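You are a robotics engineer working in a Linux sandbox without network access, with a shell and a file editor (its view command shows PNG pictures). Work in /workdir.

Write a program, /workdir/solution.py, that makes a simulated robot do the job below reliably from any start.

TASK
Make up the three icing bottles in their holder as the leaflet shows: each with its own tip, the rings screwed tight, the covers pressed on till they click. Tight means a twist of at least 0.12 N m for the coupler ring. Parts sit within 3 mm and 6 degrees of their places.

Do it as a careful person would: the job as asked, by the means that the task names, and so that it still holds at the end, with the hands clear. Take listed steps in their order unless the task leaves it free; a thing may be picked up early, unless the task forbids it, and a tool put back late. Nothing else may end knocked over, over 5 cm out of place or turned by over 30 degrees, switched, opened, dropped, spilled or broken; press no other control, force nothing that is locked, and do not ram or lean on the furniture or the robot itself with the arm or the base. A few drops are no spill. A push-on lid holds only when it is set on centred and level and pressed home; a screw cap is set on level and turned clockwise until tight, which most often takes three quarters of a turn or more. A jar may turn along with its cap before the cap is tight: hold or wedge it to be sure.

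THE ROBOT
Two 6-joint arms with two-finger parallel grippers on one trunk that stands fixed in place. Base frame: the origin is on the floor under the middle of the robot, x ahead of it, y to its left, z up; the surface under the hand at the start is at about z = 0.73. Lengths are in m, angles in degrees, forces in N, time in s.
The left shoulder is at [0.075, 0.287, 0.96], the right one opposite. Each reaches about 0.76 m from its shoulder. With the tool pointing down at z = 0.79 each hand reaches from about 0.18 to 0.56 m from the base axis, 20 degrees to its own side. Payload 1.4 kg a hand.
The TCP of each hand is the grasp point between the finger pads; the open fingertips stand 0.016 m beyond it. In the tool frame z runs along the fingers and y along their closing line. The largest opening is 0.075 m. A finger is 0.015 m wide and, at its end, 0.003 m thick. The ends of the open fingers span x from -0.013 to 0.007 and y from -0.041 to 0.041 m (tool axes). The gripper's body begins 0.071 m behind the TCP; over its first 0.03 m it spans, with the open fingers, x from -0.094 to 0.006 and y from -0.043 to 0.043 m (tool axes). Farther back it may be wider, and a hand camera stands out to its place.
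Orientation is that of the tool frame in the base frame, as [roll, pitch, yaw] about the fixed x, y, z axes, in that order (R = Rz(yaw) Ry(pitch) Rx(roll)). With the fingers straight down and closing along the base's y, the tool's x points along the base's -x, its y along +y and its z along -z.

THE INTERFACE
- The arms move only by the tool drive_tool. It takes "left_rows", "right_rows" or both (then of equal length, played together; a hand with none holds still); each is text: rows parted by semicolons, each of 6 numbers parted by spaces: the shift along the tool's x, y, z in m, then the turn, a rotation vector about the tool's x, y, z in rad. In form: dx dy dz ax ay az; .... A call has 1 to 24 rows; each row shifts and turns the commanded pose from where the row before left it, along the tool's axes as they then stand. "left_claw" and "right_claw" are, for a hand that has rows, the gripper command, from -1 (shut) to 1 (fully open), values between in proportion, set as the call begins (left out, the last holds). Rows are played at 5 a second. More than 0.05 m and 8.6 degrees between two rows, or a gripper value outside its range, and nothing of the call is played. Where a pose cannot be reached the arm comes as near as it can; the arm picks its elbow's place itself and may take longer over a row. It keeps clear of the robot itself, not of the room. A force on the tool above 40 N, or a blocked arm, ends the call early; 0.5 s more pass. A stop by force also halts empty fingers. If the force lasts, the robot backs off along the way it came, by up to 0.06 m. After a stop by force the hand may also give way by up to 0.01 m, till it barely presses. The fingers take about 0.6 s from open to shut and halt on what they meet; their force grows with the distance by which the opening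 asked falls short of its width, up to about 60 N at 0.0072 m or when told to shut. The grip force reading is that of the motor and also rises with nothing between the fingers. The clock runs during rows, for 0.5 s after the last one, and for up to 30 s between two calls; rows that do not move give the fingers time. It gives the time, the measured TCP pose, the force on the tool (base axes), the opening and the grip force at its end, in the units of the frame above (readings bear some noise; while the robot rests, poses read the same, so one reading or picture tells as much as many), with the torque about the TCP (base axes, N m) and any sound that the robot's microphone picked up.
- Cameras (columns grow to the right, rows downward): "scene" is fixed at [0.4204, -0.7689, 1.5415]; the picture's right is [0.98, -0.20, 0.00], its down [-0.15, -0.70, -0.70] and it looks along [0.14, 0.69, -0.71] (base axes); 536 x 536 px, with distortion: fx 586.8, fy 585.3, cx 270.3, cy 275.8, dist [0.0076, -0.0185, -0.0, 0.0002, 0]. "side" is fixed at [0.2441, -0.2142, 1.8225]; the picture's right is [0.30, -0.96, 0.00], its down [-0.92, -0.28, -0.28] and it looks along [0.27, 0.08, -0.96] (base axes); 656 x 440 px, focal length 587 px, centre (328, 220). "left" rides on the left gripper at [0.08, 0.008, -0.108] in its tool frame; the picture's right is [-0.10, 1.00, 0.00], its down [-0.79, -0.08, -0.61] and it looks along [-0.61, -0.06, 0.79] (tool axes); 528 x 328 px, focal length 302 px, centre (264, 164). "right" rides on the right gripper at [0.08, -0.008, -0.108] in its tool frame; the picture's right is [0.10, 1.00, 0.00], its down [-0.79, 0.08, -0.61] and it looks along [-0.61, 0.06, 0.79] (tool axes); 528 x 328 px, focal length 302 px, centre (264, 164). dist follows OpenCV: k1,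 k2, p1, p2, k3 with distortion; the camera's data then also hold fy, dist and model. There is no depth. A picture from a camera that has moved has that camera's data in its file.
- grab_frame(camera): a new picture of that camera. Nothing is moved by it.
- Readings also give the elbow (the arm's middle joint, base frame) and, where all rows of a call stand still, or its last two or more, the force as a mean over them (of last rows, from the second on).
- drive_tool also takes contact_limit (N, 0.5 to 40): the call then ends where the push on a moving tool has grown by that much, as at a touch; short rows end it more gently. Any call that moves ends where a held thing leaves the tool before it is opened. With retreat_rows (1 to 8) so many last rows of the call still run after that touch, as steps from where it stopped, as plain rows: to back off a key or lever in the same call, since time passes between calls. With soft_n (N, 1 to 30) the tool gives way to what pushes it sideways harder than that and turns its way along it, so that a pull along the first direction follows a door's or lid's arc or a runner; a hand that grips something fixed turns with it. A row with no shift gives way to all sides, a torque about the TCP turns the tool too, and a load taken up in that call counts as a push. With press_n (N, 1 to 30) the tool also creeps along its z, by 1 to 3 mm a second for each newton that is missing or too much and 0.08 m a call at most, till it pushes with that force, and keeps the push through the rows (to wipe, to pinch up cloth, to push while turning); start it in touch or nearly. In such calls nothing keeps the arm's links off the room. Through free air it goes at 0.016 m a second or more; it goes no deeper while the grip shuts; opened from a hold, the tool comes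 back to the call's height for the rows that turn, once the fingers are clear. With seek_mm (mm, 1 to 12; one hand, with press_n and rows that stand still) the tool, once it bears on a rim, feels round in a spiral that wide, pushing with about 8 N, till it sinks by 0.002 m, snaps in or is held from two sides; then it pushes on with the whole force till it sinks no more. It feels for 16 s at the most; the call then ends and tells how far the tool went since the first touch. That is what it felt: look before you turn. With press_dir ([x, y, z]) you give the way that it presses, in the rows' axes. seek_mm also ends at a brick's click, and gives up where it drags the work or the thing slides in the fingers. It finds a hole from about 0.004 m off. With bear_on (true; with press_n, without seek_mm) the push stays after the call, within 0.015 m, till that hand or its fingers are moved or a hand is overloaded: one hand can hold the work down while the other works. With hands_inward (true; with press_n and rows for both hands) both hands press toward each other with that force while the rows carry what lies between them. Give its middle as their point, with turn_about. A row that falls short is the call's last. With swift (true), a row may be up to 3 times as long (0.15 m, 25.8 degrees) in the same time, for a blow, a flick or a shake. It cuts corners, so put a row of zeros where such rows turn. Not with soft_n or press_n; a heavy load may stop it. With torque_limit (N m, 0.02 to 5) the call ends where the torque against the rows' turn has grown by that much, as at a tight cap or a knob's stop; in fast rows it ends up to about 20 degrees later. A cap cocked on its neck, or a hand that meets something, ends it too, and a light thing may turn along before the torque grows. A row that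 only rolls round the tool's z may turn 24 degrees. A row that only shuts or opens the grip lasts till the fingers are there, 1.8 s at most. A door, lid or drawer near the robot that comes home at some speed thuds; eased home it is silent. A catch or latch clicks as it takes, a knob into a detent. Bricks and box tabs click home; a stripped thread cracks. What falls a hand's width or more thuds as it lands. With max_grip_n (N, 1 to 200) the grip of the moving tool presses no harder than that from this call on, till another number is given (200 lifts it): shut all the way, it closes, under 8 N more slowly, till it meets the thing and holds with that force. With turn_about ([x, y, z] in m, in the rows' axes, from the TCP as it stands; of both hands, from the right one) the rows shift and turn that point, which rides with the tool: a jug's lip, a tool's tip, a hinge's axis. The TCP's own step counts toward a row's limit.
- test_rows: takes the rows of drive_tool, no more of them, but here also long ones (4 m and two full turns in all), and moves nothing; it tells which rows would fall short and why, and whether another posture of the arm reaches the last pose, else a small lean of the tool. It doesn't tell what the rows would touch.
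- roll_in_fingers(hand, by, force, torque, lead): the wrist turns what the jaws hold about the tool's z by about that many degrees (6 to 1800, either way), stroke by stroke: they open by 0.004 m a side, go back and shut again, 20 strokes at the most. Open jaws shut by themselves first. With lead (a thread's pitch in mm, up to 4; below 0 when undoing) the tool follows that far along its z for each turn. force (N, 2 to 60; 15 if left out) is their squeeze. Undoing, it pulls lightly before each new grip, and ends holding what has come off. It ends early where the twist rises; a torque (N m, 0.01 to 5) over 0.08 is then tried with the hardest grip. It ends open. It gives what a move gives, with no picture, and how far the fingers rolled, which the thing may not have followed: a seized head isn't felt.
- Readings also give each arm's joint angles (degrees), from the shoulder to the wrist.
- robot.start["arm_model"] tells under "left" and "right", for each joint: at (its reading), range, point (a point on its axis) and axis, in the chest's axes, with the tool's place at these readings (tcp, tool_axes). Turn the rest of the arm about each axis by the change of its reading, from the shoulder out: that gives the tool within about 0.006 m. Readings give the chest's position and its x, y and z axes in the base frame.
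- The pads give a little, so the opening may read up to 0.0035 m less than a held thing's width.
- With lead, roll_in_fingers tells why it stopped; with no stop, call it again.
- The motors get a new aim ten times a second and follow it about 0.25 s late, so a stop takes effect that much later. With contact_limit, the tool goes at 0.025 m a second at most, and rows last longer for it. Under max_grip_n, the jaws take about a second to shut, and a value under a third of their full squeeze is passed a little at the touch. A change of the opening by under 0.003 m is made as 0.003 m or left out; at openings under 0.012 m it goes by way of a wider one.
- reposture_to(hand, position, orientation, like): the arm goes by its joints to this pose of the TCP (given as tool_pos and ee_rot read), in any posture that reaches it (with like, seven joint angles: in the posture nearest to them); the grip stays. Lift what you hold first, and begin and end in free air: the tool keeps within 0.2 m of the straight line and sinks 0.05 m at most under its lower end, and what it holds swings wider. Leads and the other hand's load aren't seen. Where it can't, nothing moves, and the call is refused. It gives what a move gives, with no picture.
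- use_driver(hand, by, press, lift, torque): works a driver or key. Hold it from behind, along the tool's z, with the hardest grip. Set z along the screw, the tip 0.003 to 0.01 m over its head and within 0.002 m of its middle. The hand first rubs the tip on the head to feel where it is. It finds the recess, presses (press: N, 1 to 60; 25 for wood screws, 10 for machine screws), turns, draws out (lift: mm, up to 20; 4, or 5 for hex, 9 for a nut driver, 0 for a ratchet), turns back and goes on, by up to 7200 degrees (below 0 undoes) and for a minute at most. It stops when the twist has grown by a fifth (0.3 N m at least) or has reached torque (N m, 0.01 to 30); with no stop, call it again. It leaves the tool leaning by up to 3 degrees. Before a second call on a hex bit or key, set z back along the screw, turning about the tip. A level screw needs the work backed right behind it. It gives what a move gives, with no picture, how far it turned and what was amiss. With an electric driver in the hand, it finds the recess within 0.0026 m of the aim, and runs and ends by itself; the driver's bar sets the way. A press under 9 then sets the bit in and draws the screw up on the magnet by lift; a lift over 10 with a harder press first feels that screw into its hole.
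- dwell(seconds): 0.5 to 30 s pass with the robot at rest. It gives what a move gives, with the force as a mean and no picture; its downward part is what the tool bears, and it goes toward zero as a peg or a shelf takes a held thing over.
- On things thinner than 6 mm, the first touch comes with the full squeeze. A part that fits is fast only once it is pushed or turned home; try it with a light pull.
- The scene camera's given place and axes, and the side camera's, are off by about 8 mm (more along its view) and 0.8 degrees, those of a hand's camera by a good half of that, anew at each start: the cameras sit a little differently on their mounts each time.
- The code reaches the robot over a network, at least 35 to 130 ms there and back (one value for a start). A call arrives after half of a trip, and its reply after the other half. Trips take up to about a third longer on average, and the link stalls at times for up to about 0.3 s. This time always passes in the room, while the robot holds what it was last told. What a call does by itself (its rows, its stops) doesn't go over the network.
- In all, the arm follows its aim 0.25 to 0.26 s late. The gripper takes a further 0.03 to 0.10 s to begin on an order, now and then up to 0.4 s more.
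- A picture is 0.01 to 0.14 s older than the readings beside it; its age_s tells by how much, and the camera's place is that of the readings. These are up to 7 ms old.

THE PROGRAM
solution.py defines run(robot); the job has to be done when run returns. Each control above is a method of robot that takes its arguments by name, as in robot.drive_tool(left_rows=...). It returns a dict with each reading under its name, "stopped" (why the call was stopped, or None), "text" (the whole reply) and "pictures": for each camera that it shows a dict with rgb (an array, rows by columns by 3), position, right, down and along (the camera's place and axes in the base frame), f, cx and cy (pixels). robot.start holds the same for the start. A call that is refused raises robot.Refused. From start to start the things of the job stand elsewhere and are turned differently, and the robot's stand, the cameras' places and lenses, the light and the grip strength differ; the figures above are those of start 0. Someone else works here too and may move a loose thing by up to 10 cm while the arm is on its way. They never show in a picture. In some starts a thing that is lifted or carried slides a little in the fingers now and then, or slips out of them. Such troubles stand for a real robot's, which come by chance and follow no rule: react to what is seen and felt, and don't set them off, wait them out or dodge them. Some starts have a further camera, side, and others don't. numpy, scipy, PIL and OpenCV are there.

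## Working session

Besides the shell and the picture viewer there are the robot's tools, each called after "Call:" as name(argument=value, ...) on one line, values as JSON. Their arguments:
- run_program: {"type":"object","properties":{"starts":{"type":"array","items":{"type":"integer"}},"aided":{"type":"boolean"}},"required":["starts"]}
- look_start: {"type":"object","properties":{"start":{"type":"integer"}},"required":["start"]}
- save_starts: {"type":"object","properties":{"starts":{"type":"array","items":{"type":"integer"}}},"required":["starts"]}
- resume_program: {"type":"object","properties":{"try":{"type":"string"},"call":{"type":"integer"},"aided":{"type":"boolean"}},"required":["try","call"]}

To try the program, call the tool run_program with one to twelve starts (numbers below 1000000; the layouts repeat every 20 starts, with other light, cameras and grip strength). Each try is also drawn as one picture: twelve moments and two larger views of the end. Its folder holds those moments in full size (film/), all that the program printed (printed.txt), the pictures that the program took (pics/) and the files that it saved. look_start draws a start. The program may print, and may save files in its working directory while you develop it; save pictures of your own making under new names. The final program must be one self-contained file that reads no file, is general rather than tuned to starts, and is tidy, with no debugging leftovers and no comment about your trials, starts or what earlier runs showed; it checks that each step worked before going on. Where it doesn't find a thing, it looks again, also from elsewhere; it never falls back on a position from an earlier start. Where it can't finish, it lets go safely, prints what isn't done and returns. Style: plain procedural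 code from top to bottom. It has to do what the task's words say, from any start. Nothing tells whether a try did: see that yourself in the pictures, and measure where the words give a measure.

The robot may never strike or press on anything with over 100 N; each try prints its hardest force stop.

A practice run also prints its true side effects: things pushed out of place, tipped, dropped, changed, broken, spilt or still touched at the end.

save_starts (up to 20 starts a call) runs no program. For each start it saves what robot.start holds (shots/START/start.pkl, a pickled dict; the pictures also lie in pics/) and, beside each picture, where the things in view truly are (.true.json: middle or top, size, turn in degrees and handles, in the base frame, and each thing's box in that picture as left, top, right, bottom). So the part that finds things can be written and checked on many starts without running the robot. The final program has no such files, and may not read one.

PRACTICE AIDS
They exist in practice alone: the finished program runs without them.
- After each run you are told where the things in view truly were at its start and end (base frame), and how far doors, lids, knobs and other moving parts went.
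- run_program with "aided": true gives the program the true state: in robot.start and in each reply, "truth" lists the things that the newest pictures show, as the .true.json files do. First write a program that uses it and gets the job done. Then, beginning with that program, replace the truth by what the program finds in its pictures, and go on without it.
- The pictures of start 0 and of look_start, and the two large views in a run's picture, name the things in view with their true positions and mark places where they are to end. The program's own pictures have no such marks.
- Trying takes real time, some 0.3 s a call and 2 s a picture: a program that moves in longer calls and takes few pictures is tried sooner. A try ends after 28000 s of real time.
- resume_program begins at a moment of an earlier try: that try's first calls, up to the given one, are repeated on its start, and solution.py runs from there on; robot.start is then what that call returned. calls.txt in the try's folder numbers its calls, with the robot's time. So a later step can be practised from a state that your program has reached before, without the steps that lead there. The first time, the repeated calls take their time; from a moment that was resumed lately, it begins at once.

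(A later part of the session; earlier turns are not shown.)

Call:
run_program(starts=[503,321,414,415,416,417,418,419,420,421,422,423], aided=true)

```text
start 503: the program ran to its end; ended at 2036 s after 1101 calls; force stops 0; side effects: none; picture: runs/049_start503/film.png
truly, at the start (base frame, m): marble bottle holder middle [0.532, 0.035, 0.761], turned -90.0 degrees; pink icing bottle middle [0.582, 0.335, 0.793], turned -84.0 degrees; gold piping tip middle [0.597, -0.15, 0.759], turned -90.0 degrees; green icing bottle middle [0.542, 0.235, 0.793], turned -99.0 degrees; silver piping tip middle [0.447, -0.15, 0.759], turned -90.0 degrees; yellow icing bottle middle [0.472, 0.335, 0.793], turned -76.0 degrees; black piping tip middle [0.522, -0.15, 0.759], turned -90.0 degrees; coupler ring middle [0.447, -0.22, 0.746], turned 180.0 degrees; tip cover middle [0.447, -0.285, 0.748], turned 180.0 degrees; coupler ring middle [0.522, -0.22, 0.746], turned 180.0 degrees; tip cover middle [0.522, -0.285, 0.748], turned 180.0 degrees; coupler ring middle [0.597, -0.22, 0.746], turned 180.0 degrees; tip cover middle [0.597, -0.285, 0.748], turned 180.0 degrees; bottle board middle [0.522, 0.035, 0.734], turned -90.0 degrees
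truly, at the end (base frame, m): marble bottle holder middle [0.532, 0.035, 0.761], turned -90.0 degrees; pink icing bottle middle [0.532, 0.116, 0.802], turned -91.0 degrees; gold piping tip middle [0.532, 0.116, 0.868], turned -83.0 degrees; green icing bottle middle [0.533, 0.034, 0.802], turned -91.0 degrees; silver piping tip middle [0.532, 0.034, 0.868], turned -82.0 degrees; yellow icing bottle middle [0.53, -0.048, 0.802], turned -91.0 degrees; black piping tip middle [0.53, -0.048, 0.868], turned 107.0 degrees; coupler ring middle [0.532, 0.116, 0.844], turned -154.0 degrees; tip cover middle [0.532, 0.116, 0.885], turned -138.0 degrees; coupler ring middle [0.533, 0.034, 0.844], turned -165.0 degrees; tip cover middle [0.532, 0.034, 0.885], turned -149.0 degrees; coupler ring middle [0.53, -0.048, 0.844], turned -171.0 degrees; tip cover middle [0.53, -0.048, 0.885], turned 161.0 degrees; bottle board middle [0.522, 0.035, 0.734], turned -90.0 degrees

start 321: the program ran to its end; ended at 1770 s after 997 calls; force stops 0; side effects: none; picture: runs/049_start321/film.png
truly, at the start (base frame, m): marble bottle holder middle [0.532, 0.035, 0.761], turned -90.0 degrees; pink icing bottle middle [0.582, 0.335, 0.793], turned -84.0 degrees; gold piping tip middle [0.597, -0.15, 0.759], turned -90.0 degrees; green icing bottle middle [0.542, 0.235, 0.793], turned -99.0 degrees; silver piping tip middle [0.447, -0.15, 0.759], turned -90.0 degrees; yellow icing bottle middle [0.472, 0.335, 0.793], turned -76.0 degrees; black piping tip middle [0.522, -0.15, 0.759], turned -90.0 degrees; coupler ring middle [0.447, -0.22, 0.746], turned 180.0 degrees; tip cover middle [0.447, -0.285, 0.748], turned 180.0 degrees; coupler ring middle [0.522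, -0.22, 0.746], turned 180.0 degrees; tip cover middle [0.522, -0.285, 0.748], turned 180.0 degrees; coupler ring middle [0.597, -0.22, 0.746], turned 180.0 degrees; tip cover middle [0.597, -0.285, 0.748], turned 180.0 degrees; bottle board middle [0.522, 0.035, 0.734], turned -90.0 degrees
truly, at the end (base frame, m): marble bottle holder middle [0.532, 0.035, 0.761], turned -90.0 degrees; pink icing bottle middle [0.532, 0.116, 0.802], turned -91.0 degrees; gold piping tip middle [0.532, 0.117, 0.868], turned -77.0 degrees; green icing bottle middle [0.531, 0.036, 0.802], turned -90.0 degrees; silver piping tip middle [0.53, 0.035, 0.868], turned -82.0 degrees; yellow icing bottle middle [0.532, -0.046, 0.802], turned -90.0 degrees; black piping tip middle [0.533, -0.046, 0.868], turned -90.0 degrees; coupler ring middle [0.532, 0.116, 0.844], turned -151.0 degrees; tip cover middle [0.532, 0.117, 0.885], turned -139.0 degrees; coupler ring middle [0.531, 0.036, 0.844], turned -170.0 degrees; tip cover middle [0.53, 0.035, 0.885], turned -148.0 degrees; coupler ring middle [0.532, -0.046, 0.844], turned -171.0 degrees; tip cover middle [0.533, -0.046, 0.885], turned -165.0 degrees; bottle board middle [0.522, 0.035, 0.734], turned -90.0 degrees

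start 414: the program ran to its end; ended at 341 s after 194 calls; force stops 0; side effects: none; picture: runs/049_start414/film.png
truly, at the start (base frame, m): marble bottle holder middle [0.532, 0.035, 0.761], turned -90.0 degrees; pink icing bottle middle [0.582, 0.335, 0.793], turned -84.0 degrees; gold piping tip middle [0.597, -0.15, 0.759], turned -90.0 degrees; green icing bottle middle [0.542, 0.235, 0.793], turned -99.0 degrees; silver piping tip middle [0.447, -0.15, 0.759], turned -90.0 degrees; yellow icing bottle middle [0.472, 0.335, 0.793], turned -76.0 degrees; black piping tip middle [0.522, -0.15, 0.759], turned -90.0 degrees; coupler ring middle [0.447, -0.22, 0.746], turned 180.0 degrees; tip cover middle [0.447, -0.285, 0.748], turned 180.0 degrees; coupler ring middle [0.522, -0.22, 0.746], turned 180.0 degrees; tip cover middle [0.522, -0.285, 0.748], turned 180.0 degrees; coupler ring middle [0.597, -0.22, 0.746], turned 180.0 degrees; tip cover middle [0.597, -0.285, 0.748], turned 180.0 degrees; bottle board middle [0.522, 0.035, 0.734], turned -90.0 degrees
truly, at the end (base frame, m): marble bottle holder middle [0.532, 0.035, 0.761], turned -90.0 degrees; pink icing bottle middle [0.532, 0.116, 0.802], turned -90.0 degrees; gold piping tip middle [0.597, -0.15, 0.759], turned -90.0 degrees; green icing bottle middle [0.531, 0.035, 0.802], turned -90.0 degrees; silver piping tip middle [0.447, -0.15, 0.759], turned -90.0 degrees; yellow icing bottle middle [0.531, -0.047, 0.802], turned -90.0 degrees; black piping tip middle [0.539, -0.2, 0.747], turned -178.0 degrees; coupler ring middle [0.447, -0.22, 0.746], turned 180.0 degrees; tip cover middle [0.447, -0.285, 0.748], turned 180.0 degrees; coupler ring middle [0.521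, -0.224, 0.746], turned 176.0 degrees; tip cover middle [0.522, -0.285, 0.748], turned 180.0 degrees; coupler ring middle [0.597, -0.22, 0.746], turned 180.0 degrees; tip cover middle [0.597, -0.285, 0.748], turned 180.0 degrees; bottle board middle [0.522, 0.035, 0.734], turned -90.0 degrees
Stopped: no hand can take the black tip
Not done: black tip onto the yellow bottle, silver tip onto the green bottle, gold tip onto the pink bottle, ring 2 onto the yellow bottle, ring 3 onto the green bottle, ring 1 onto the pink bottle, cover 2 onto the yellow bottle, cover 1 onto the green bottle, cover 3 onto the pink bottle

start 415: the program ran to its end; ended at 1409 s after 855 calls; force stops 0; side effects: none; picture: runs/049_start415/film.png
truly, at the start (base frame, m): marble bottle holder middle [0.532, 0.035, 0.761], turned -90.0 degrees; pink icing bottle middle [0.582, 0.335, 0.793], turned -84.0 degrees; gold piping tip middle [0.597, -0.15, 0.759], turned -90.0 degrees; green icing bottle middle [0.542, 0.235, 0.793], turned -99.0 degrees; silver piping tip middle [0.447, -0.15, 0.759], turned -90.0 degrees; yellow icing bottle middle [0.472, 0.335, 0.793], turned -76.0 degrees; black piping tip middle [0.522, -0.15, 0.759], turned -90.0 degrees; coupler ring middle [0.447, -0.22, 0.746], turned 180.0 degrees; tip cover middle [0.447, -0.285, 0.748], turned 180.0 degrees; coupler ring middle [0.522, -0.22, 0.746], turned 180.0 degrees; tip cover middle [0.522, -0.285, 0.748], turned 180.0 degrees; coupler ring middle [0.597, -0.22, 0.746], turned 180.0 degrees; tip cover middle [0.597, -0.285, 0.748], turned 180.0 degrees; bottle board middle [0.522, 0.035, 0.734], turned -90.0 degrees
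truly, at the end (base frame, m): marble bottle holder middle [0.532, 0.035, 0.761], turned -90.0 degrees; pink icing bottle middle [0.532, 0.117, 0.802], turned -90.0 degrees; gold piping tip middle [0.532, 0.118, 0.868], turned -41.0 degrees; green icing bottle middle [0.533, 0.034, 0.802], turned -90.0 degrees; silver piping tip middle [0.533, 0.034, 0.868], turned -68.0 degrees; yellow icing bottle middle [0.533, -0.048, 0.802], turned -90.0 degrees; black piping tip middle [0.532, -0.048, 0.868], turned -97.0 degrees; coupler ring middle [0.532, 0.117, 0.853], turned 143.0 degrees; tip cover middle [0.532, 0.117, 0.886], turned -140.0 degrees; coupler ring middle [0.533, 0.034, 0.853], turned -170.0 degrees; tip cover middle [0.533, 0.034, 0.886], turned -149.0 degrees; coupler ring middle [0.533, -0.048, 0.853], turned 129.0 degrees; tip cover middle [0.532, -0.047, 0.886], turned -160.0 degrees

start 416: the program ran to its end; ended at 1498 s after 906 calls; force stops 0; side effects: none; picture: runs/049_start416/film.png
truly, at the start (base frame, m): marble bottle holder middle [0.532, 0.035, 0.761], turned -90.0 degrees; pink icing bottle middle [0.582, 0.335, 0.793], turned -84.0 degrees; gold piping tip middle [0.597, -0.15, 0.759], turned -90.0 degrees; green icing bottle middle [0.542, 0.235, 0.793], turned -99.0 degrees; silver piping tip middle [0.447, -0.15, 0.759], turned -90.0 degrees; yellow icing bottle middle [0.472, 0.335, 0.793], turned -76.0 degrees; black piping tip middle [0.522, -0.15, 0.759], turned -90.0 degrees; coupler ring middle [0.447, -0.22, 0.746], turned 180.0 degrees; tip cover middle [0.447, -0.285, 0.748], turned 180.0 degrees; coupler ring middle [0.522, -0.22, 0.746], turned 180.0 degrees; tip cover middle [0.522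, -0.285, 0.748], turned 180.0 degrees; coupler ring middle [0.597, -0.22, 0.746], turned 180.0 degrees; tip cover middle [0.597, -0.285, 0.748], turned 180.0 degrees; bottle board middle [0.522, 0.035, 0.734], turned -90.0 degrees
truly, at the end (base frame, m): marble bottle holder middle [0.532, 0.035, 0.761], turned -90.0 degrees; pink icing bottle middle [0.533, 0.118, 0.802], turned -90.0 degrees; gold piping tip middle [0.534, 0.119, 0.868], turned -153.0 degrees; green icing bottle middle [0.532, 0.034, 0.802], turned -90.0 degrees; silver piping tip middle [0.532, 0.034, 0.868], turned -51.0 degrees; yellow icing bottle middle [0.531, -0.048, 0.802], turned -90.0 degrees; black piping tip middle [0.532, -0.047, 0.868], turned -84.0 degrees; coupler ring middle [0.533, 0.118, 0.853], turned -150.0 degrees; tip cover middle [0.533, 0.118, 0.886], turned 43.0 degrees; coupler ring middle [0.532, 0.034, 0.853], turned -164.0 degrees; tip cover middle [0.532, 0.034, 0.886], turned -149.0 degrees; coupler ring middle [0.531, -0.048, 0.853], turned -87.0 degrees; tip cover middle [0.532, -0.047, 0.886], turned 166.0 degrees; bottle board middle [0.522, 0.035, 0.734], turned -90.0 degrees

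start 417: the program ran to its end; ended at 431 s after 186 calls; force stops 0; side effects: none; picture: runs/049_start417/film.png
truly, at the start (base frame, m): marble bottle holder middle [0.532, 0.035, 0.761], turned -90.0 degrees; pink icing bottle middle [0.582, 0.335, 0.793], turned -84.0 degrees; gold piping tip middle [0.597, -0.15, 0.759], turned -90.0 degrees; green icing bottle middle [0.542, 0.235, 0.793], turned -99.0 degrees; silver piping tip middle [0.447, -0.15, 0.759], turned -90.0 degrees; yellow icing bottle middle [0.472, 0.335, 0.793], turned -76.0 degrees; black piping tip middle [0.522, -0.15, 0.759], turned -90.0 degrees; coupler ring middle [0.447, -0.22, 0.746], turned 180.0 degrees; tip cover middle [0.447, -0.285, 0.748], turned 180.0 degrees; coupler ring middle [0.522, -0.22, 0.746], turned 180.0 degrees; tip cover middle [0.522, -0.285, 0.748], turned 180.0 degrees; coupler ring middle [0.597, -0.22, 0.746], turned 180.0 degrees; tip cover middle [0.597, -0.285, 0.748], turned 180.0 degrees; bottle board middle [0.522, 0.035, 0.734], turned -90.0 degrees
truly, at the end (base frame, m): marble bottle holder middle [0.532, 0.035, 0.761], turned -90.0 degrees; pink icing bottle middle [0.628, 0.228, 0.765], turned -153.0 degrees; gold piping tip middle [0.597, -0.15, 0.759], turned -90.0 degrees; green icing bottle middle [0.531, 0.036, 0.802], turned -90.0 degrees; silver piping tip middle [0.447, -0.15, 0.759], turned -90.0 degrees; yellow icing bottle middle [0.532, -0.048, 0.802], turned -91.0 degrees; black piping tip middle [0.522, -0.15, 0.759], turned -90.0 degrees; coupler ring middle [0.447, -0.22, 0.746], turned 180.0 degrees; tip cover middle [0.447, -0.285, 0.748], turned 180.0 degrees; coupler ring middle [0.522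, -0.22, 0.746], turned 180.0 degrees; tip cover middle [0.522, -0.285, 0.748], turned 180.0 degrees; coupler ring middle [0.597, -0.22, 0.746], turned 180.0 degrees; tip cover middle [0.597, -0.285, 0.748], turned 180.0 degrees; bottle board middle [0.522, 0.035, 0.734], turned -90.0 degrees
Stopped: not found: pink bottle
Not done: pink bottle onto the holder, black tip onto the yellow bottle, silver tip onto the green bottle, gold tip onto the pink bottle, ring 3 onto the yellow bottle, ring 1 onto the green bottle, ring 2 onto the pink bottle, cover 3 onto the yellow bottle, cover 1 onto the green bottle, cover 2 onto the pink bottle

start 418: the program ran to its end; ended at 320 s after 185 calls; force stops 0; side effects: none; picture: runs/049_start418/film.png
truly, at the start (base frame, m): marble bottle holder middle [0.532, 0.035, 0.761], turned -90.0 degrees; pink icing bottle middle [0.582, 0.335, 0.793], turned -84.0 degrees; gold piping tip middle [0.597, -0.15, 0.759], turned -90.0 degrees; green icing bottle middle [0.542, 0.235, 0.793], turned -99.0 degrees; silver piping tip middle [0.447, -0.15, 0.759], turned -90.0 degrees; yellow icing bottle middle [0.472, 0.335, 0.793], turned -76.0 degrees; black piping tip middle [0.522, -0.15, 0.759], turned -90.0 degrees; coupler ring middle [0.447, -0.22, 0.746], turned 180.0 degrees; tip cover middle [0.447, -0.285, 0.748], turned 180.0 degrees; coupler ring middle [0.522, -0.22, 0.746], turned 180.0 degrees; tip cover middle [0.522, -0.285, 0.748], turned 180.0 degrees; coupler ring middle [0.597, -0.22, 0.746], turned 180.0 degrees; tip cover middle [0.597, -0.285, 0.748], turned 180.0 degrees; bottle board middle [0.522, 0.035, 0.734], turned -90.0 degrees
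truly, at the end (base frame, m): marble bottle holder middle [0.532, 0.035, 0.761], turned -90.0 degrees; pink icing bottle middle [0.531, 0.116, 0.802], turned -90.0 degrees; gold piping tip middle [0.597, -0.15, 0.759], turned -90.0 degrees; green icing bottle middle [0.531, 0.034, 0.802], turned -90.0 degrees; silver piping tip middle [0.447, -0.15, 0.759], turned -90.0 degrees; yellow icing bottle middle [0.532, -0.048, 0.802], turned -91.0 degrees; black piping tip middle [0.558, -0.112, 0.747], turned -134.0 degrees; coupler ring middle [0.447, -0.22, 0.746], turned 180.0 degrees; tip cover middle [0.447, -0.285, 0.748], turned 180.0 degrees; coupler ring middle [0.522, -0.22, 0.746], turned 180.0 degrees; tip cover middle [0.522, -0.285, 0.748], turned 180.0 degrees; coupler ring middle [0.597, -0.22, 0.746], turned 180.0 degrees; tip cover middle [0.597, -0.285, 0.748], turned 180.0 degrees; bottle board middle [0.522, 0.035, 0.734], turned -90.0 degrees
Stopped: no hand can take the black tip
Not done: black tip onto the yellow bottle, silver tip onto the green bottle, gold tip onto the pink bottle, ring 2 onto the yellow bottle, ring 3 onto the green bottle, ring 1 onto the pink bottle, cover 2 onto the yellow bottle, cover 1 onto the green bottle, cover 3 onto the pink bottle

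start 419: the program ran to its end; ended at 1032 s after 666 calls; force stops 0; side effects: none; picture: runs/049_start419/film.png
truly, at the start (base frame, m): marble bottle holder middle [0.532, 0.035, 0.761], turned -90.0 degrees; pink icing bottle middle [0.582, 0.335, 0.793], turned -84.0 degrees; gold piping tip middle [0.597, -0.15, 0.759], turned -90.0 degrees; green icing bottle middle [0.542, 0.235, 0.793], turned -99.0 degrees; silver piping tip middle [0.447, -0.15, 0.759], turned -90.0 degrees; yellow icing bottle middle [0.472, 0.335, 0.793], turned -76.0 degrees; black piping tip middle [0.522, -0.15, 0.759], turned -90.0 degrees; coupler ring middle [0.447, -0.22, 0.746], turned 180.0 degrees; tip cover middle [0.447, -0.285, 0.748], turned 180.0 degrees; coupler ring middle [0.522, -0.22, 0.746], turned 180.0 degrees; tip cover middle [0.522, -0.285, 0.748], turned 180.0 degrees; coupler ring middle [0.597, -0.22, 0.746], turned 180.0 degrees; tip cover middle [0.597, -0.285, 0.748], turned 180.0 degrees
truly, at the end (base frame, m): marble bottle holder middle [0.532, 0.035, 0.761], turned -90.0 degrees; pink icing bottle middle [0.533, 0.118, 0.802], turned -90.0 degrees; gold piping tip middle [0.533, 0.119, 0.868], turned -71.0 degrees; green icing bottle middle [0.532, 0.034, 0.802], turned -90.0 degrees; silver piping tip middle [0.532, 0.035, 0.868], turned -81.0 degrees; yellow icing bottle middle [0.531, -0.048, 0.802], turned -90.0 degrees; black piping tip middle [0.531, -0.047, 0.868], turned -80.0 degrees; coupler ring middle [0.533, 0.118, 0.853], turned -149.0 degrees; tip cover middle [0.533, 0.119, 0.886], turned -111.0 degrees; coupler ring middle [0.532, 0.034, 0.853], turned -167.0 degrees; tip cover middle [0.532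, 0.035, 0.886], turned -167.0 degrees; coupler ring middle [0.531, -0.048, 0.853], turned -154.0 degrees; tip cover middle [0.531, -0.047, 0.886], turned -159.0 degrees; bottle board middle [0.522, 0.035, 0.734], turned -90.0 degrees

start 420: the program ran to its end; ended at 1009 s after 633 calls; force stops 0; side effects: none; picture: runs/049_start420/film.png
truly, at the start (base frame, m): marble bottle holder middle [0.532, 0.035, 0.761], turned -90.0 degrees; pink icing bottle middle [0.582, 0.335, 0.793], turned -84.0 degrees; gold piping tip middle [0.597, -0.15, 0.759], turned -90.0 degrees; green icing bottle middle [0.542, 0.235, 0.793], turned -99.0 degrees; silver piping tip middle [0.447, -0.15, 0.759], turned -90.0 degrees; yellow icing bottle middle [0.472, 0.335, 0.793], turned -76.0 degrees; black piping tip middle [0.522, -0.15, 0.759], turned -90.0 degrees; coupler ring middle [0.447, -0.22, 0.746], turned 180.0 degrees; tip cover middle [0.447, -0.285, 0.748], turned 180.0 degrees; coupler ring middle [0.522, -0.22, 0.746], turned 180.0 degrees; tip cover middle [0.522, -0.285, 0.748], turned 180.0 degrees; coupler ring middle [0.597, -0.22, 0.746], turned 180.0 degrees; tip cover middle [0.597, -0.285, 0.748], turned 180.0 degrees; bottle board middle [0.522, 0.035, 0.734], turned -90.0 degrees
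truly, at the end (base frame, m): marble bottle holder middle [0.532, 0.035, 0.761], turned -90.0 degrees; pink icing bottle middle [0.532, 0.117, 0.802], turned -91.0 degrees; gold piping tip middle [0.532, 0.117, 0.868], turned -73.0 degrees; green icing bottle middle [0.532, 0.034, 0.802], turned -90.0 degrees; silver piping tip middle [0.532, 0.034, 0.868], turned -118.0 degrees; yellow icing bottle middle [0.531, -0.048, 0.802], turned -90.0 degrees; black piping tip middle [0.531, -0.048, 0.868], turned -79.0 degrees; coupler ring middle [0.446, -0.222, 0.746], turned 180.0 degrees; tip cover middle [0.447, -0.285, 0.748], turned 180.0 degrees; coupler ring middle [0.323, -0.146, 0.748], turned 135.0 degrees; tip cover middle [0.522, -0.285, 0.748], turned 180.0 degrees; coupler ring middle [0.531, -0.048, 0.853], turned -171.0 degrees; tip cover middle [0.597, -0.285, 0.748], turned 180.0 degrees; bottle board middle [0.522, 0.035, 0.734], turned -90.0 degrees
Stopped: no free way for the right hand
Not done: ring 3 onto the green bottle, ring 1 onto the pink bottle, cover 2 onto the yellow bottle, cover 3 onto the green bottle, cover 1 onto the pink bottle
The hands are not clear: no free way for the right hand

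start 421: the program ran to its end; ended at 1189 s after 692 calls; force stops 0; side effects: none; picture: runs/049_start421/film.png
truly, at the start (base frame, m): marble bottle holder middle [0.532, 0.035, 0.761], turned -90.0 degrees; pink icing bottle middle [0.582, 0.335, 0.793], turned -84.0 degrees; gold piping tip middle [0.597, -0.15, 0.759], turned -90.0 degrees; green icing bottle middle [0.542, 0.235, 0.793], turned -99.0 degrees; silver piping tip middle [0.447, -0.15, 0.759], turned -90.0 degrees; yellow icing bottle middle [0.472, 0.335, 0.793], turned -76.0 degrees; black piping tip middle [0.522, -0.15, 0.759], turned -90.0 degrees; coupler ring middle [0.447, -0.22, 0.746], turned 180.0 degrees; tip cover middle [0.447, -0.285, 0.748], turned 180.0 degrees; coupler ring middle [0.522, -0.22, 0.746], turned 180.0 degrees; tip cover middle [0.522, -0.285, 0.748], turned 180.0 degrees; coupler ring middle [0.597, -0.22, 0.746], turned 180.0 degrees; tip cover middle [0.597, -0.285, 0.748], turned 180.0 degrees; bottle board middle [0.522, 0.035, 0.734], turned -90.0 degrees
truly, at the end (base frame, m): marble bottle holder middle [0.532, 0.035, 0.761], turned -90.0 degrees; pink icing bottle middle [0.533, 0.117, 0.802], turned -91.0 degrees; gold piping tip middle [0.533, 0.117, 0.868], turned -75.0 degrees; green icing bottle middle [0.531, 0.034, 0.802], turned -90.0 degrees; silver piping tip middle [0.532, 0.035, 0.868], turned -79.0 degrees; yellow icing bottle middle [0.531, -0.047, 0.802], turned -91.0 degrees; black piping tip middle [0.531, -0.046, 0.868], turned -81.0 degrees; coupler ring middle [0.533, 0.117, 0.853], turned -150.0 degrees; tip cover middle [0.32, 0.162, 0.74], turned 162.0 degrees; coupler ring middle [0.531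, 0.034, 0.853], turned -165.0 degrees; tip cover middle [0.532, 0.035, 0.886], turned -150.0 degrees; coupler ring middle [0.531, -0.047, 0.853], turned -170.0 degrees; tip cover middle [0.532, -0.046, 0.886], turned -160.0 degrees; bottle board middle [0.522, 0.035, 0.734], turned -90.0 degrees
Stopped: not found: cover 2
Not done: cover 2 onto the pink bottle

start 422: the program ran to its end; ended at 2123 s after 1202 calls; force stops 0; side effects: none; picture: runs/049_start422/film.png
truly, at the start (base frame, m): marble bottle holder middle [0.532, 0.035, 0.761], turned -90.0 degrees; pink icing bottle middle [0.582, 0.335, 0.793], turned -84.0 degrees; gold piping tip middle [0.597, -0.15, 0.759], turned -90.0 degrees; green icing bottle middle [0.542, 0.235, 0.793], turned -99.0 degrees; silver piping tip middle [0.447, -0.15, 0.759], turned -90.0 degrees; yellow icing bottle middle [0.472, 0.335, 0.793], turned -76.0 degrees; black piping tip middle [0.522, -0.15, 0.759], turned -90.0 degrees; coupler ring middle [0.447, -0.22, 0.746], turned 180.0 degrees; tip cover middle [0.447, -0.285, 0.748], turned 180.0 degrees; coupler ring middle [0.522, -0.22, 0.746], turned 180.0 degrees; tip cover middle [0.522, -0.285, 0.748], turned 180.0 degrees; coupler ring middle [0.597, -0.22, 0.746], turned 180.0 degrees; tip cover middle [0.597, -0.285, 0.748], turned 180.0 degrees; bottle board middle [0.522, 0.035, 0.734], turned -90.0 degrees
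truly, at the end (base frame, m): marble bottle holder middle [0.532, 0.035, 0.761], turned -90.0 degrees; pink icing bottle middle [0.532, 0.116, 0.802], turned -90.0 degrees; gold piping tip middle [0.532, 0.117, 0.868], turned -87.0 degrees; green icing bottle middle [0.532, 0.035, 0.802], turned -89.0 degrees; silver piping tip middle [0.532, 0.034, 0.868], turned -144.0 degrees; yellow icing bottle middle [0.532, -0.046, 0.802], turned -91.0 degrees; black piping tip middle [0.533, -0.047, 0.868], turned -82.0 degrees; coupler ring middle [0.532, 0.116, 0.853], turned 107.0 degrees; tip cover middle [0.447, -0.285, 0.748], turned 180.0 degrees; coupler ring middle [0.532, 0.035, 0.853], turned -165.0 degrees; tip cover middle [0.319, 0.15, 0.74], turned 70.0 degrees; coupler ring middle [0.532, -0.046, 0.853], turned -169.0 degrees; tip cover middle [0.533, -0.047, 0.886], turned -100.0 degrees; bottle board middle [0.522, 0.035, 0.734], turned -90.0 degrees
Stopped: not found: cover 3
Not done: cover 3 onto the green bottle, cover 2 onto the pink bottle

start 423: the program ran to its end; ended at 2173 s after 1265 calls; force stops 0; side effects: none; picture: runs/049_start423/film.png
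truly, at the start (base frame, m): marble bottle holder middle [0.532, 0.035, 0.761], turned -90.0 degrees; pink icing bottle middle [0.582, 0.335, 0.793], turned -84.0 degrees; gold piping tip middle [0.597, -0.15, 0.759], turned -90.0 degrees; green icing bottle middle [0.542, 0.235, 0.793], turned -99.0 degrees; silver piping tip middle [0.447, -0.15, 0.759], turned -90.0 degrees; yellow icing bottle middle [0.472, 0.335, 0.793], turned -76.0 degrees; black piping tip middle [0.522, -0.15, 0.759], turned -90.0 degrees; coupler ring middle [0.447, -0.22, 0.746], turned 180.0 degrees; tip cover middle [0.447, -0.285, 0.748], turned 180.0 degrees; coupler ring middle [0.522, -0.22, 0.746], turned 180.0 degrees; tip cover middle [0.522, -0.285, 0.748], turned 180.0 degrees; coupler ring middle [0.597, -0.22, 0.746], turned 180.0 degrees; tip cover middle [0.597, -0.285, 0.748], turned 180.0 degrees; bottle board middle [0.522, 0.035, 0.734], turned -90.0 degrees
truly, at the end (base frame, m): marble bottle holder middle [0.532, 0.035, 0.761], turned -90.0 degrees; pink icing bottle middle [0.531, 0.117, 0.802], turned -90.0 degrees; gold piping tip middle [0.531, 0.118, 0.868], turned -88.0 degrees; green icing bottle middle [0.532, 0.035, 0.802], turned -180.0 degrees; silver piping tip middle [0.533, 0.035, 0.868], turned -93.0 degrees; yellow icing bottle middle [0.532, -0.046, 0.802], turned -90.0 degrees; black piping tip middle [0.533, -0.046, 0.868], turned -100.0 degrees; coupler ring middle [0.531, 0.117, 0.853], turned 140.0 degrees; tip cover middle [0.533, -0.045, 0.886], turned -150.0 degrees; coupler ring middle [0.532, 0.035, 0.853], turned -170.0 degrees; tip cover middle [0.533, 0.035, 0.886], turned -150.0 degrees; coupler ring middle [0.532, -0.046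, 0.853], turned 77.0 degrees; tip cover middle [0.531, 0.118, 0.886], turned 147.0 degrees; bottle board middle [0.522, 0.035, 0.734], turned -90.0 degrees
```

```bash
cd /workdir; ls runs | tail -14; for s in 503 321; do echo == $s; grep -h "is_on.*ring\|TROUBLE\|check_seated.*tip" runs/049_start$s/log.txt | cut -c1-140; done
```

```text
046_start503
047_start503
049_start321
049_start414
049_start415
049_start416
049_start417
049_start418
049_start419
049_start420
049_start421
049_start422
049_start423
049_start503
== 503
[188 311s] TROUBLE the black tip slipped out
[321 567s] check_seated (2) black tip [0.2 0.3 0.4] [-0.1  0.1  0. ]
[364 631s] check_seated (2) silver tip [-0.2 -0.9 -0.8] [ 1.  -0.3  0. ]
[403 696s] check_seated (2) gold tip [ 0.3  0.3 -0.2] [ 0.1 -0.7  0. ]
[423 739s] check_seated (2) black tip [0.3 0.2 0.4] [ 0.   0.1 -0. ]
[448 762s] is_on (0) ring 3 True [-0.3  0.2  0.3] [-0.   0.7 10. ]
[585 1053s] check_seated (2) silver tip [-0.1 -0.4 -0.4] [0.7 0.4 0. ]
[615 1082s] is_on (0) ring 2 True [ 1.2  0.8 -1.3] [-0.2 -0.2 10.5]
[773 1398s] check_seated (2) gold tip [0.4 0.8 0.3] [ 0.1 -0.8 -0. ]
[804 1427s] is_on (0) ring 1 True [-0.3  0.1  0.4] [ 0.6  0.2 30.9]
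[932 1712s] TROUBLE the cover 2 slipped out
== 321
[216 334s] check_seated (2) black tip [0.1 0.6 0.5] [-0.1 -0.2  0. ]
[257 397s] check_seated (2) silver tip [0.3 0.6 0.5] [-0.1 -0.6  0. ]
[301 467s] check_seated (2) gold tip [0.6 0.3 0.5] [-0.3  0.2  0. ]
[320 507s] check_seated (2) black tip [0.1 0.6 0.5] [-0.1  0.1 -0. ]
[344 529s] is_on (0) ring 1 True [-0.5  0.3  0.4] [-0.5  0.3  9.7]
[491 830s] check_seated (2) silver tip [0.4 0.8 0.5] [ 0.4 -0.7  0. ]
[517 854s] is_on (0) ring 3 True [-0.5  0.  -0.6] [-0.1  0.1  9.9]
[678 1176s] check_seated (2) gold tip [0.6 0.5 0.4] [-0.1 -0.3  0. ]
[702 1198s] is_on (0) ring 2 True [ 0.   0.2 -0.5] [-0.1 -0.2 30.8]
```

```bash
cd /workdir; for s in 414 415 416 417 418 419 420 421 422 423; do echo == $s; grep -h "FAULT\|TROUBLE\|plan_rescue\|plan_set_down\| search " runs/049_start$s/log.txt | cut -c1-190 | uniq -f2 | head -34; done
```

```text
== 414
[180 297s] FAULT drop black tip
[186 308s] TROUBLE the black tip slipped out
[192 332s] look search left [ 0.7 -0.4  0.2] [ 0.5 -0.5  0.2] ho:72 bo:83 r1:82 r2:87 r3:81 c1:91 c2:93 c3:94 yb:74 bt:77 gb:65 st:81 2.3s
[192 332s] search (4) bt est [ 538.7 -198.4  746.8] lean 104.0 true-est [ 0.3 -1.6  0.2] yaw -178.0 tilt 103
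[194 341s] TROUBLE no hand can take the black tip
== 415
[37 85s] FAULT drop yellow bottle
[43 98s] TROUBLE the yellow bottle slipped out
[49 114s] look search right [ 2.2 -5.8 -5. ] [-1.2  0.1 -0.1] bo:79 yb:70 gb:74 pb:67 2.7s
[49 114s] search (4) yb est [497.6 328.1 793.5] lean 0.0 true-est [ 1.4 -0.1 -0.5] yaw -63.0 tilt 0
[302 484s] FAULT drop gold tip
[308 497s] TROUBLE the gold tip slipped out
[314 512s] look search left [-0.7 -0.   0.2] [0.1 0.1 0.1] ho:54 bo:77 r3:65 c2:82 yb:59 bt:93 gb:63 st:72 pb:59 gt:74 1.7s
[314 512s] search (4) gt est [613.  -93.5 746.7] lean 104.0 true-est [1.  0.5 0.3] yaw 5.0 tilt 103
[316 522s] plan_rescue (0) gold tip at [ 593.2 -124.3  752. ] yaw 54.6 lean 104.0: right hold 1 [ 597.9 -117.6  757.4] yaw 54.6 lean 150.0
[331 544s] plan_set_down (0) [ 320.  -150.   750.2] yaw 90.0 lean 150.0 load [ 320.3 -159.8  744.1] yaw 91.3 lean 102.1
[355 588s] look search left [ 0.2 -0.1  0.2] [-0.1 -0.1  0.2] ho:64 bo:78 r1:64 r2:71 r3:80 c1:90 c2:92 c3:89 yb:65 gt:71 0.9s
[355 588s] search (4) gt est [ 329.6 -131.2  738.7] lean 104.0 true-est [0.4 0.2 0.3] yaw 40.0 tilt 103
[357 598s] plan_rescue (0) gold tip at [ 322.  -161.7  744. ] yaw 92.1 lean 104.0: left hold 1 [ 321.2 -138.7  747.5] yaw -87.9 lean 135.0
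[370 618s] plan_set_down (0) [320.  150.  756.4] yaw -90.0 lean 140.0 load [320.  152.7 734.4] yaw 90.3 lean 17.9
[394 660s] look search right [ 1.1 -0.1 -1.5] [-0.  -0.1 -0.2] ho:62 bo:82 gb:85 pb:58 gt:79 1.0s
[394 660s] search (4) gt est [326.9 161.3 750.9] lean 0.0 true-est [ 0.1 -0.3  0.1] yaw -68.0 tilt 0
[442 739s] FAULT drop ring 3
[448 751s] TROUBLE the ring 3 slipped out
[454 770s] look search left [ 0.3  0.4 -0.5] [0.1 0.  0.1] ho:63 bo:84 r1:90 r2:74 r3:66 c1:91 c2:91 c3:90 yb:68 bt:82 0.8s
[454 770s] search (4) r3 est [ 598.2 -237.6  745.8] lean 0.0 true-est [-0.2  0.6  0.2] yaw 170.0 tilt 0
[555 905s] FAULT untip ring 1
[605 991s] TROUBLE the gold tip does not sit right
[608 1003s] plan_set_down (0) [320.  150.  746.6] yaw -90.0 lean 135.0 load [320.  142.6 730.3] yaw -39.6 lean 0.8
[644 1098s] look search right [ 1.5  0.  -1.6] [-0.  -0.1 -0.1] ho:63 bo:82 r1:70 pb:58 gt:73 0.7s
[644 1098s] search (16) gt est [315.1 177.5 750.8] lean 0.0 true-est [-0.1 -0.5  0.2] yaw -74.0 tilt 0
== 416
[224 360s] FAULT drop silver tip
[230 374s] TROUBLE the silver tip slipped out
[239 422s] look search left [-0.  -0.1  0.6] [0.2 0.1 0.2] ho:73 bo:84 r1:81 r2:81 c1:89 c3:93 yb:73 bt:68 gb:72 st:85 1.3s
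[239 422s] search (7) st est [ 469.  -140.9  758.9] lean 0.0 true-est [ 0.  -0.1  0.1] yaw -82.0 tilt 0
[244 439s] TROUBLE the silver tip is not where it was
[307 541s] FAULT drop gold tip
[313 553s] TROUBLE the gold tip slipped out
[319 568s] look search left [-0.2  0.1  0.9] [-0.   0.   0.2] ho:71 bo:82 r1:78 r2:81 r3:88 c1:93 c2:94 c3:92 yb:78 bt:81 gb:56 st:83 1.1s
[319 568s] search (4) gt est [ 597.4 -164.6  758.8] lean 0.0 true-est [ 0.6 -0.4  0.2] yaw -108.0 tilt 0
[363 636s] FAULT untip ring 3
[420 725s] TROUBLE the black tip does not sit right
[423 734s] plan_set_down (0) [ 320.  -150.   748.1] yaw 90.0 lean 155.0 load [ 320.  -144.1  730.1] yaw 80.1 lean 0.3
[453 784s] look search left [-0.  -0.2  1. ] [0.  0.  0.1] ho:71 bo:83 r1:80 r2:84 c1:92 c2:95 c3:93 yb:65 bt:64 gb:71 st:78 1.3s
[453 784s] search (4) bt est [ 527.2 -148.2  758.8] lean 0.0 true-est [-0.2 -0.8  0.2] yaw -91.0 tilt 0
[506 866s] look search left [-0.2 -0.3  0.1] [ 0.1 -0.1  0.1] ho:72 bo:84 r1:84 r2:83 r3:84 c1:90 c2:94 c3:93 yb:72 0.8s
[506 866s] search (5) r3 est [ 327.4 -141.1  737.9] lean 0.0 true-est [0.6 0.1 0.1] yaw -92.0 tilt 0
[575 964s] FAULT drop ring 2
[581 976s] TROUBLE the ring 2 slipped out
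[587 994s] look search left [0.3 0.5 0.6] [-0.   0.1  0.2] ho:63 bo:85 r1:85 r2:81 r3:85 c1:94 c2:93 c3:95 yb:80 bt:84 0.7s
[587 994s] search (4) r2 est [ 517.2 -206.5  745.7] lean 0.0 true-est [0.8 0.5 0.3] yaw -175.0 tilt 0
[708 1168s] FAULT drop cover 2
[709 1170s] TROUBLE the cover 2 slipped out
[715 1184s] look search left [ 0.1 -0.2  0.2] [0.  0.1 0.1] bo:88 c1:93 c2:93 c3:94 0.6s
[715 1184s] search (4) c2 est [ 592.7 -285.7  747.7] lean 0.0 true-est [ 0.3 -0.3  0.3] yaw 146.0 tilt 0
[814 1332s] FAULT drop cover 3
[820 1344s] TROUBLE the cover 3 slipped out
[826 1358s] look search left [-0.2  0.7  0.7] [-0.2  0.1  0.1] ho:70 bo:90 r3:72 c3:82 yb:76 0.8s
[826 1358s] search (4) c3 est [ 429.8 -210.9  747.9] lean 90.0 true-est [ 0.2 -0.1  0.1] yaw -149.0 tilt 91
[828 1366s] plan_rescue (0) cover 3 at [ 418.2 -203.7  748.1] yaw -59.9 lean 90.0: right hold 1 [ 426.2 -217.6  758.5] yaw -59.9 lean 145.0
[841 1385s] plan_set_down (0) [ 320.  -150.   748.4] yaw 90.0 lean 135.0 load [ 319.9 -142.5  731.8] yaw 89.8 lean 10.2
[863 1427s] look search left [-0.4 -0.3  0.2] [ 0.1 -0.1  0. ] ho:73 bo:87 r3:24 c3:96 yb:73 0.7s
[863 1427s] search (4) c3 est [ 327.9 -141.6  739.9] lean 0.0 true-est [ 0.1 -0.4  0.1] yaw 15.0 tilt 0
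== 417
[127 217s] FAULT drop pink bottle
[133 231s] TROUBLE the pink bottle slipped out
== 418
[171 277s] FAULT drop black tip
[177 288s] TROUBLE the black tip slipped out
[183 311s] look search left [ 1.4  1.3 -0.4] [ 0.9 -0.7  0.2] ho:83 bo:81 r1:65 r2:68 c2:76 c3:71 yb:58 gb:69 st:73 pb:71 gt:73 2.5s
[183 311s] search (4) bt est [ 557.1 -112.1  746.8] lean 104.0 true-est [0.9 0.1 0.2] yaw -134.0 tilt 103
[185 320s] TROUBLE no hand can take the black tip
== 419
[86 162s] TROUBLE the green bottle slipped out
[92 176s] look search right [-0.7 -3.2 -2.5] [-0.4 -0.  -0.1] ho:77 bo:80 gb:74 pb:64 1.7s
[92 176s] search (4) gb est [547.1 233.  793.4] lean 0.0 true-est [-0.1 -1.  -0.4] yaw -96.0 tilt 0
[546 824s] FAULT drop cover 1
[552 835s] TROUBLE the cover 1 slipped out
[558 849s] look search left [ 0.8  0.2 -0.6] [0.1 0.1 0.2] ho:68 bo:80 c1:93 c3:93 0.8s
[558 849s] search (4) c1 est [ 510.9 -285.6  747.9] lean 0.0 true-est [0.1 0.6 0.1] yaw 172.0 tilt 0
[613 937s] FAULT drop cover 3
[619 949s] TROUBLE the cover 3 slipped out
[625 962s] look search left [0.6 0.4 0. ] [-0.1  0.1  0.2] ho:59 bo:86 r3:82 c2:90 c3:89 yb:79 bt:85 1.1s
[625 962s] search (4) c3 est [ 427.1 -190.5  747.9] lean 0.0 true-est [-0.1  0.5  0.1] yaw -142.0 tilt 0
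== 420
[292 444s] TROUBLE the silver tip does not go onto its seat
[295 453s] plan_set_down (0) [320.  150.  748.2] yaw -90.0 lean 135.0 load [320.1 142.3 731.5] yaw -49.5 lean 6.1
[313 495s] look search right [ 0.7  0.1 -0.2] [ 0.1 -0.1 -0.1] ho:71 bo:85 st:90 pb:73 0.9s
[313 495s] search (4) st est [310.9 132.3 751. ] lean 0.0 true-est [ 0.1 -0.3  0. ] yaw -119.0 tilt 0
[399 637s] FAULT drop ring 2
[405 650s] TROUBLE the ring 2 slipped out
[412 671s] look search left [ 0.2  0.5 -0.6] [0.2 0.  0.1] ho:63 bo:83 r1:85 r2:62 r3:72 c1:86 c2:92 c3:91 yb:64 bt:75 1.0s
[412 671s] search (5) r2 est [ 627.4 -224.8  745.8] lean 0.0 true-est [-0.4  0.8  0.2] yaw 179.0 tilt 0
[476 768s] FAULT drop ring 3
[482 781s] TROUBLE the ring 3 slipped out
[488 799s] look search left [1.  0.2 0.2] [-0.  -0.1  0.1] ho:60 bo:80 r1:58 r2:68 r3:65 c1:87 c2:90 c3:92 yb:70 bt:74 1.0s
[488 799s] search (4) r3 est [ 466.1 -185.2  746.1] lean 180.0 true-est [-0.1 -0.8 -0.1] yaw -24.0 tilt 180
[490 808s] plan_rescue (0) ring 3 at [ 473.2 -184.3  754.2] yaw -0.0 lean 180.0: right hold 1 [ 474.3 -190.4  756.6] yaw 100.0 lean 155.0
[503 828s] plan_set_down (0) [ 320.  -150.   758.6] yaw 90.0 lean 140.0 load [ 320.1 -149.5  752.5] yaw -23.7 lean 113.7
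[527 862s] look search left [ 0.2 -0.7 -0.7] [ 0.2 -0.1 -0. ] ho:60 bo:78 r2:75 yb:81 gb:69 st:80 pb:66 gt:70 5.2s
[527 862s] search (3) r3 est [ 314.1 -175.5  738.2] lean 180.0 true-est [-0.1  0.5 -0.2] yaw -35.0 tilt 180
[528 871s] plan_rescue (0) ring 3 at [ 321.5 -175.   746.2] yaw -0.0 lean 180.0: right hold 1 [ 315.5 -172.8  748.5] yaw 160.0 lean 145.0
[569 917s] TROUBLE the right hand does not get to its place
[574 928s] plan_rescue (0) ring 3 at [ 319.6 -173.8  746.2] yaw 0.0 lean 180.0: right hold 1 [ 318.5 -180.1  748.5] yaw -100.0 lean 145.0
[593 954s] plan_set_down (0) [ 320.  -150.   755.5] yaw 45.0 lean 130.0 load [ 321.9 -147.8  749.7] yaw -158.1 lean 94.4
[606 979s] TROUBLE no free way for the right hand
== 421
[549 813s] FAULT drop cover 2
[555 824s] TROUBLE the cover 2 slipped out
[561 837s] look search left [ 0.4  1.1 -0.5] [-0.   0.1  0.2] bo:84 r3:69 c2:87 yb:27 0.8s
[561 837s] search (4) c2 est [ 504.8 -284.4  747.6] lean 180.0 true-est [ 0.2 -0.6  0.4] yaw 41.0 tilt 180
[563 846s] plan_rescue (0) cover 2 at [ 501.8 -288.9  757.8] yaw -0.0 lean 180.0: right hold 1 [ 493.2 -284.   754.8] yaw -30.0 lean 130.0
[577 864s] plan_set_down (0) [ 320.  -150.   749.9] yaw 90.0 lean 145.0 load [ 320.1 -145.2  741. ] yaw 92.1 lean 93.9
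[599 906s] look search left [0.1 0.2 0. ] [-0.  -0.1  0.2] ho:68 bo:83 r3:55 c2:96 c3:92 yb:74 bt:88 2.1s
[599 906s] search (4) c2 est [ 324.6 -142.8  740. ] lean 90.0 true-est [ 0.4 -4.2  0. ] yaw -180.0 tilt 91
[601 917s] plan_rescue (0) cover 2 at [ 321.8 -156.7  740.1] yaw 89.8 lean 90.0: left hold 1 [ 321.9 -137.5  747.9] yaw -90.2 lean 135.0
[616 937s] plan_set_down (0) [320. 150. 750.] yaw -90.0 lean 145.0 load [319.9 155.5 731.5] yaw 90.2 lean 8.6
[663 1069s] look search left [1.  0.5 0.2] [ 0.4 -0.6  0.2] ho:73 bo:79 r1:76 r2:81 r3:82 c1:95 c2:39 c3:91 yb:68 bt:82 gb:83 st:64 pb:84 1.9s
== 422
[141 237s] TROUBLE the pink bottle slipped out
[147 252s] look search right [ 0.3 -1.  -2.9] [-0.3  0.   0. ] ho:77 bo:76 gb:57 pb:64 1.0s
[147 252s] search (4) pb est [597.5 270.9 793.5] lean 0.0 true-est [ 0.5 -0.9 -0.5] yaw -126.0 tilt 0
[321 487s] TROUBLE the silver tip does not go onto its seat
[324 496s] plan_set_down (0) [320. 150. 748.] yaw -90.0 lean 135.0 load [321.  147.2 732.1] yaw -48.2 lean 8.5
[348 543s] look search right [ 0.9 -1.1 -1.2] [ 0.1 -0.  -0.1] ho:60 bo:76 st:82 pb:64 1.0s
[348 543s] search (4) st est [317.5 130.1 750.9] lean 0.0 true-est [ 0.5 -0.1  0.1] yaw -145.0 tilt 0
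[562 846s] FAULT drop ring 1
[568 857s] TROUBLE the ring 1 slipped out
[575 880s] look search left [ 0.7  1.1 -0.9] [-0.1  0.   0.1] ho:71 bo:88 r1:79 c1:94 c2:95 c3:95 yb:82 0.7s
[575 880s] search (5) r1 est [ 442.8 -225.   745.8] lean 0.0 true-est [ 0.2 -0.   0.2] yaw 178.0 tilt 0
[590 914s] TROUBLE the ring 1 slipped out
[597 938s] look search left [-0.4  0.3 -0.4] [-0.1  0.1  0. ] ho:69 bo:90 r1:80 r3:77 c1:94 c2:94 c3:94 yb:83 bt:80 1.0s
[597 938s] search (5) r1 est [ 416.3 -175.8  746.1] lean 180.0 true-est [ 0.7  0.8 -0.1] yaw -124.0 tilt 180
[599 946s] plan_rescue (0) ring 1 at [ 417.9 -174.3  754.2] yaw -0.0 lean 180.0: right hold 1 [ 417.9 -168.   756.5] yaw 90.0 lean 145.0
[616 970s] plan_set_down (0) [ 320. -150.  757.] yaw 90.0 lean 130.0 load [ 320.1 -148.1  750.1] yaw -2.2 lean 96.1
[638 1011s] look search left [-0.   0.2  0.4] [-0.   0.1  0.1] ho:71 bo:84 r1:67 c1:94 c2:93 c3:94 yb:74 0.7s
[638 1011s] search (4) r1 est [ 314.4 -142.3  748.6] lean 90.0 true-est [ 0.6  0.3 -0.6] yaw 180.0 tilt 90
[640 1021s] plan_rescue (0) ring 1 at [ 316.  -148.8  748.7] yaw 90.0 lean 90.0: left hold 1 [ 316. -130.  756.] yaw -90.0 lean 130.0
[654 1042s] plan_set_down (0) [320.  150.  750.2] yaw -90.0 lean 145.0 load [319.8 155.4 731. ] yaw 89.8 lean 3.2
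[679 1087s] look search right [ 0.9 -0.8 -0.8] [ 0.1 -0.1  0. ] ho:57 bo:73 r1:60 gb:65 pb:50 gt:70 1.1s
[679 1087s] search (4) r1 est [317.2 154.8 737.9] lean 0.0 true-est [-0.2 -0.8  0.1] yaw 107.0 tilt 0
[779 1214s] FAULT drop cover 1
[785 1225s] TROUBLE the cover 1 slipped out
[791 1239s] look search left [-0.1  0.4 -0.1] [-0.   0.1 -0.2] bo:86 r3:75 c1:74 c2:91 c3:93 bt:55 0.6s
[791 1239s] search (4) c1 est [ 615.1 -272.2  747.9] lean 90.0 true-est [ 0.9 -0.8  0.1] yaw -51.0 tilt 91
[793 1248s] plan_rescue (0) cover 1 at [ 608.2 -277.1  748.1] yaw 38.4 lean 90.0: right hold 1 [ 611.3 -274.6  758.5] yaw 38.4 lean 155.0
[813 1272s] plan_set_down (0) [ 320.  -150.   748.8] yaw 90.0 lean 155.0 load [ 320.  -153.2  740.1] yaw 89.9 lean 90.6
[842 1316s] look search left [-0.3  0.   0.3] [-0.1 -0.   0.1] ho:71 bo:85 c1:95 c2:94 c3:95 yb:76 0.6s
[842 1316s] search (4) c1 est [ 319.6 -143.7  739.9] lean 90.0 true-est [ 0.4 -0.3  0.1] yaw 2.0 tilt 91
[844 1326s] plan_rescue (0) cover 1 at [ 320.7 -151.8  740.1] yaw 89.2 lean 90.0: left hold 1 [ 321.  -132.6  747.9] yaw -90.8 lean 135.0
[858 1346s] plan_set_down (0) [320. 150. 751.] yaw -90.0 lean 145.0 load [320.  154.6 731.8] yaw 90.1 lean 10.2
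[883 1387s] look search right [ 1.  -0.6 -0.5] [ 0.1 -0.  -0. ] ho:57 bo:75 r1:65 c1:93 gb:76 pb:58 gt:64 1.1s
[883 1387s] search (4) c1 est [320.  151.9 739.9] lean 0.0 true-est [ 0.  -0.9  0.1] yaw -70.0 tilt 0
== 423
[97 173s] FAULT drop green bottle
[103 187s] TROUBLE the green bottle slipped out
[109 202s] look search right [-1.3 -2.4 -3.5] [-0.4 -0.1 -0.2] ho:76 bo:84 gb:81 pb:75 1.9s
[109 202s] search (4) gb est [488.2 255.6 759.8] lean 90.0 true-est [ 0.8 -0.6  0.2] yaw -90.0 tilt 90
[111 213s] plan_rescue (0) green bottle at [535.6 257.9 759.8] yaw -179.5 lean 90.0: left hold 1 [464.9 257.4 759. ] yaw 0.5 lean 130.0
[125 234s] plan_set_down (0) [320.  150.  800.9] yaw -90.0 lean 140.0 load [319.5 150.6 730.1] yaw 90.1 lean 0.2
[151 284s] look search right [ 0.  -1.  -1.3] [ 0.1 -0.4 -0.2] ho:85 bo:85 gb:78 pb:76 1.3s
[151 284s] search (4) gb est [328.  151.3 785.5] lean 0.0 true-est [ 0.  -1.3 -0.5] yaw -180.0 tilt 0
[393 659s] FAULT drop ring 3
[399 672s] TROUBLE the ring 3 slipped out
[405 690s] look search left [ 0.3  0.8 -1.1] [0.  0.1 0. ] ho:48 bo:77 r1:62 r2:61 r3:60 c1:91 c2:90 c3:90 yb:52 bt:90 gb:73 2.2s
[405 690s] search (4) r3 est [ 543.4 -159.1  745.9] lean 0.0 true-est [-0.4  0.1  0.1] yaw -115.0 tilt 180
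[543 852s] TROUBLE the ring 3 does not go onto its seat
[546 860s] plan_set_down (0) [ 320.  -150.   747.8] yaw 90.0 lean 155.0 load [ 320.1 -145.9  730.6] yaw 59.0 lean 1.8
[577 910s] look search left [-0.3 -0.5 -0.3] [0.1 0.1 0.3] ho:55 bo:74 r1:62 r2:57 r3:56 c1:89 c2:91 c3:89 yb:60 1.0s
[577 910s] search (4) r3 est [ 329.5 -147.8  738.2] lean 180.0 true-est [ 0.5 -0.2 -0.2] yaw -55.0 tilt 180
[579 920s] plan_rescue (0) ring 3 at [ 322.2 -145.8  746.2] yaw -0.0 lean 180.0: right hold 1 [ 318.1 -140.9  748.5] yaw 130.0 lean 145.0
[592 942s] plan_set_down (0) [ 320.  -150.   754.8] yaw 90.0 lean 130.0 load [ 320.  -148.1  750.1] yaw -82.3 lean 95.9
[614 986s] look search left [-0.4 -0.6 -0.1] [0.1 0.2 0.2] ho:53 bo:72 r1:60 r2:61 r3:63 c1:90 c2:90 c3:88 yb:65 bt:89 1.0s
[614 986s] search (4) r3 est [ 334.9 -144.8  748.7] lean 90.0 true-est [ 0.1 -0.2 -0.7] yaw 176.0 tilt 90
[616 996s] plan_rescue (0) ring 3 at [ 327.  -150.7  748.7] yaw 86.1 lean 90.0: left hold 1 [ 328.3 -132.   756. ] yaw -93.9 lean 130.0
[630 1016s] plan_set_down (0) [320.  150.  751.8] yaw -90.0 lean 150.0 load [319.5 154.3 730.6] yaw 90.0 lean 1.8
[655 1062s] look search right [ 0.9 -0.1 -1.4] [ 0.  -0.1 -0. ] ho:76 bo:86 r3:85 gb:74 st:95 pb:70 gt:83 0.8s
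[655 1062s] search (4) r3 est [329.1 152.  737.9] lean 0.0 true-est [-0.1 -1.   0.1] yaw 107.0 tilt 0
[754 1206s] FAULT untip ring 1
[812 1306s] TROUBLE the gold tip does not sit right
[815 1318s] plan_set_down (0) [320.  150.  747.5] yaw -90.0 lean 140.0 load [319.9 142.2 730.2] yaw -40.0 lean 0.7
[847 1385s] look search left [ 0.3 -0.6 -0.6] [ 0.1 -0.1 -0.1] ho:56 bo:72 r2:60 yb:70 gb:69 st:72 pb:63 9.6s
[847 1385s] search (12) gt est [ 598.3 -149.2  758.9] lean 0.0 true-est [ 1.7 -0.8  0.1] yaw -99.0 tilt 0
[893 1472s] look search right [ 0.9 -0.2 -1.4] [ 0.1 -0.1 -0.1] ho:77 bo:86 r1:84 r2:78 gb:79 st:80 pb:67 gt:82 1.2s
[893 1472s] search (5) r1 est [329.8 137.2 737.9] lean 0.0 true-est [ 0.2 -1.2  0.1] yaw 140.0 tilt 0
[966 1574s] FAULT drop cover 2
[972 1586s] TROUBLE the cover 2 slipped out
[978 1600s] look search left [ 0.1 -0.1 -0.6] [ 0.  0. -0.] bo:78 r3:79 c1:90 c3:91 bt:61 1.0s
```

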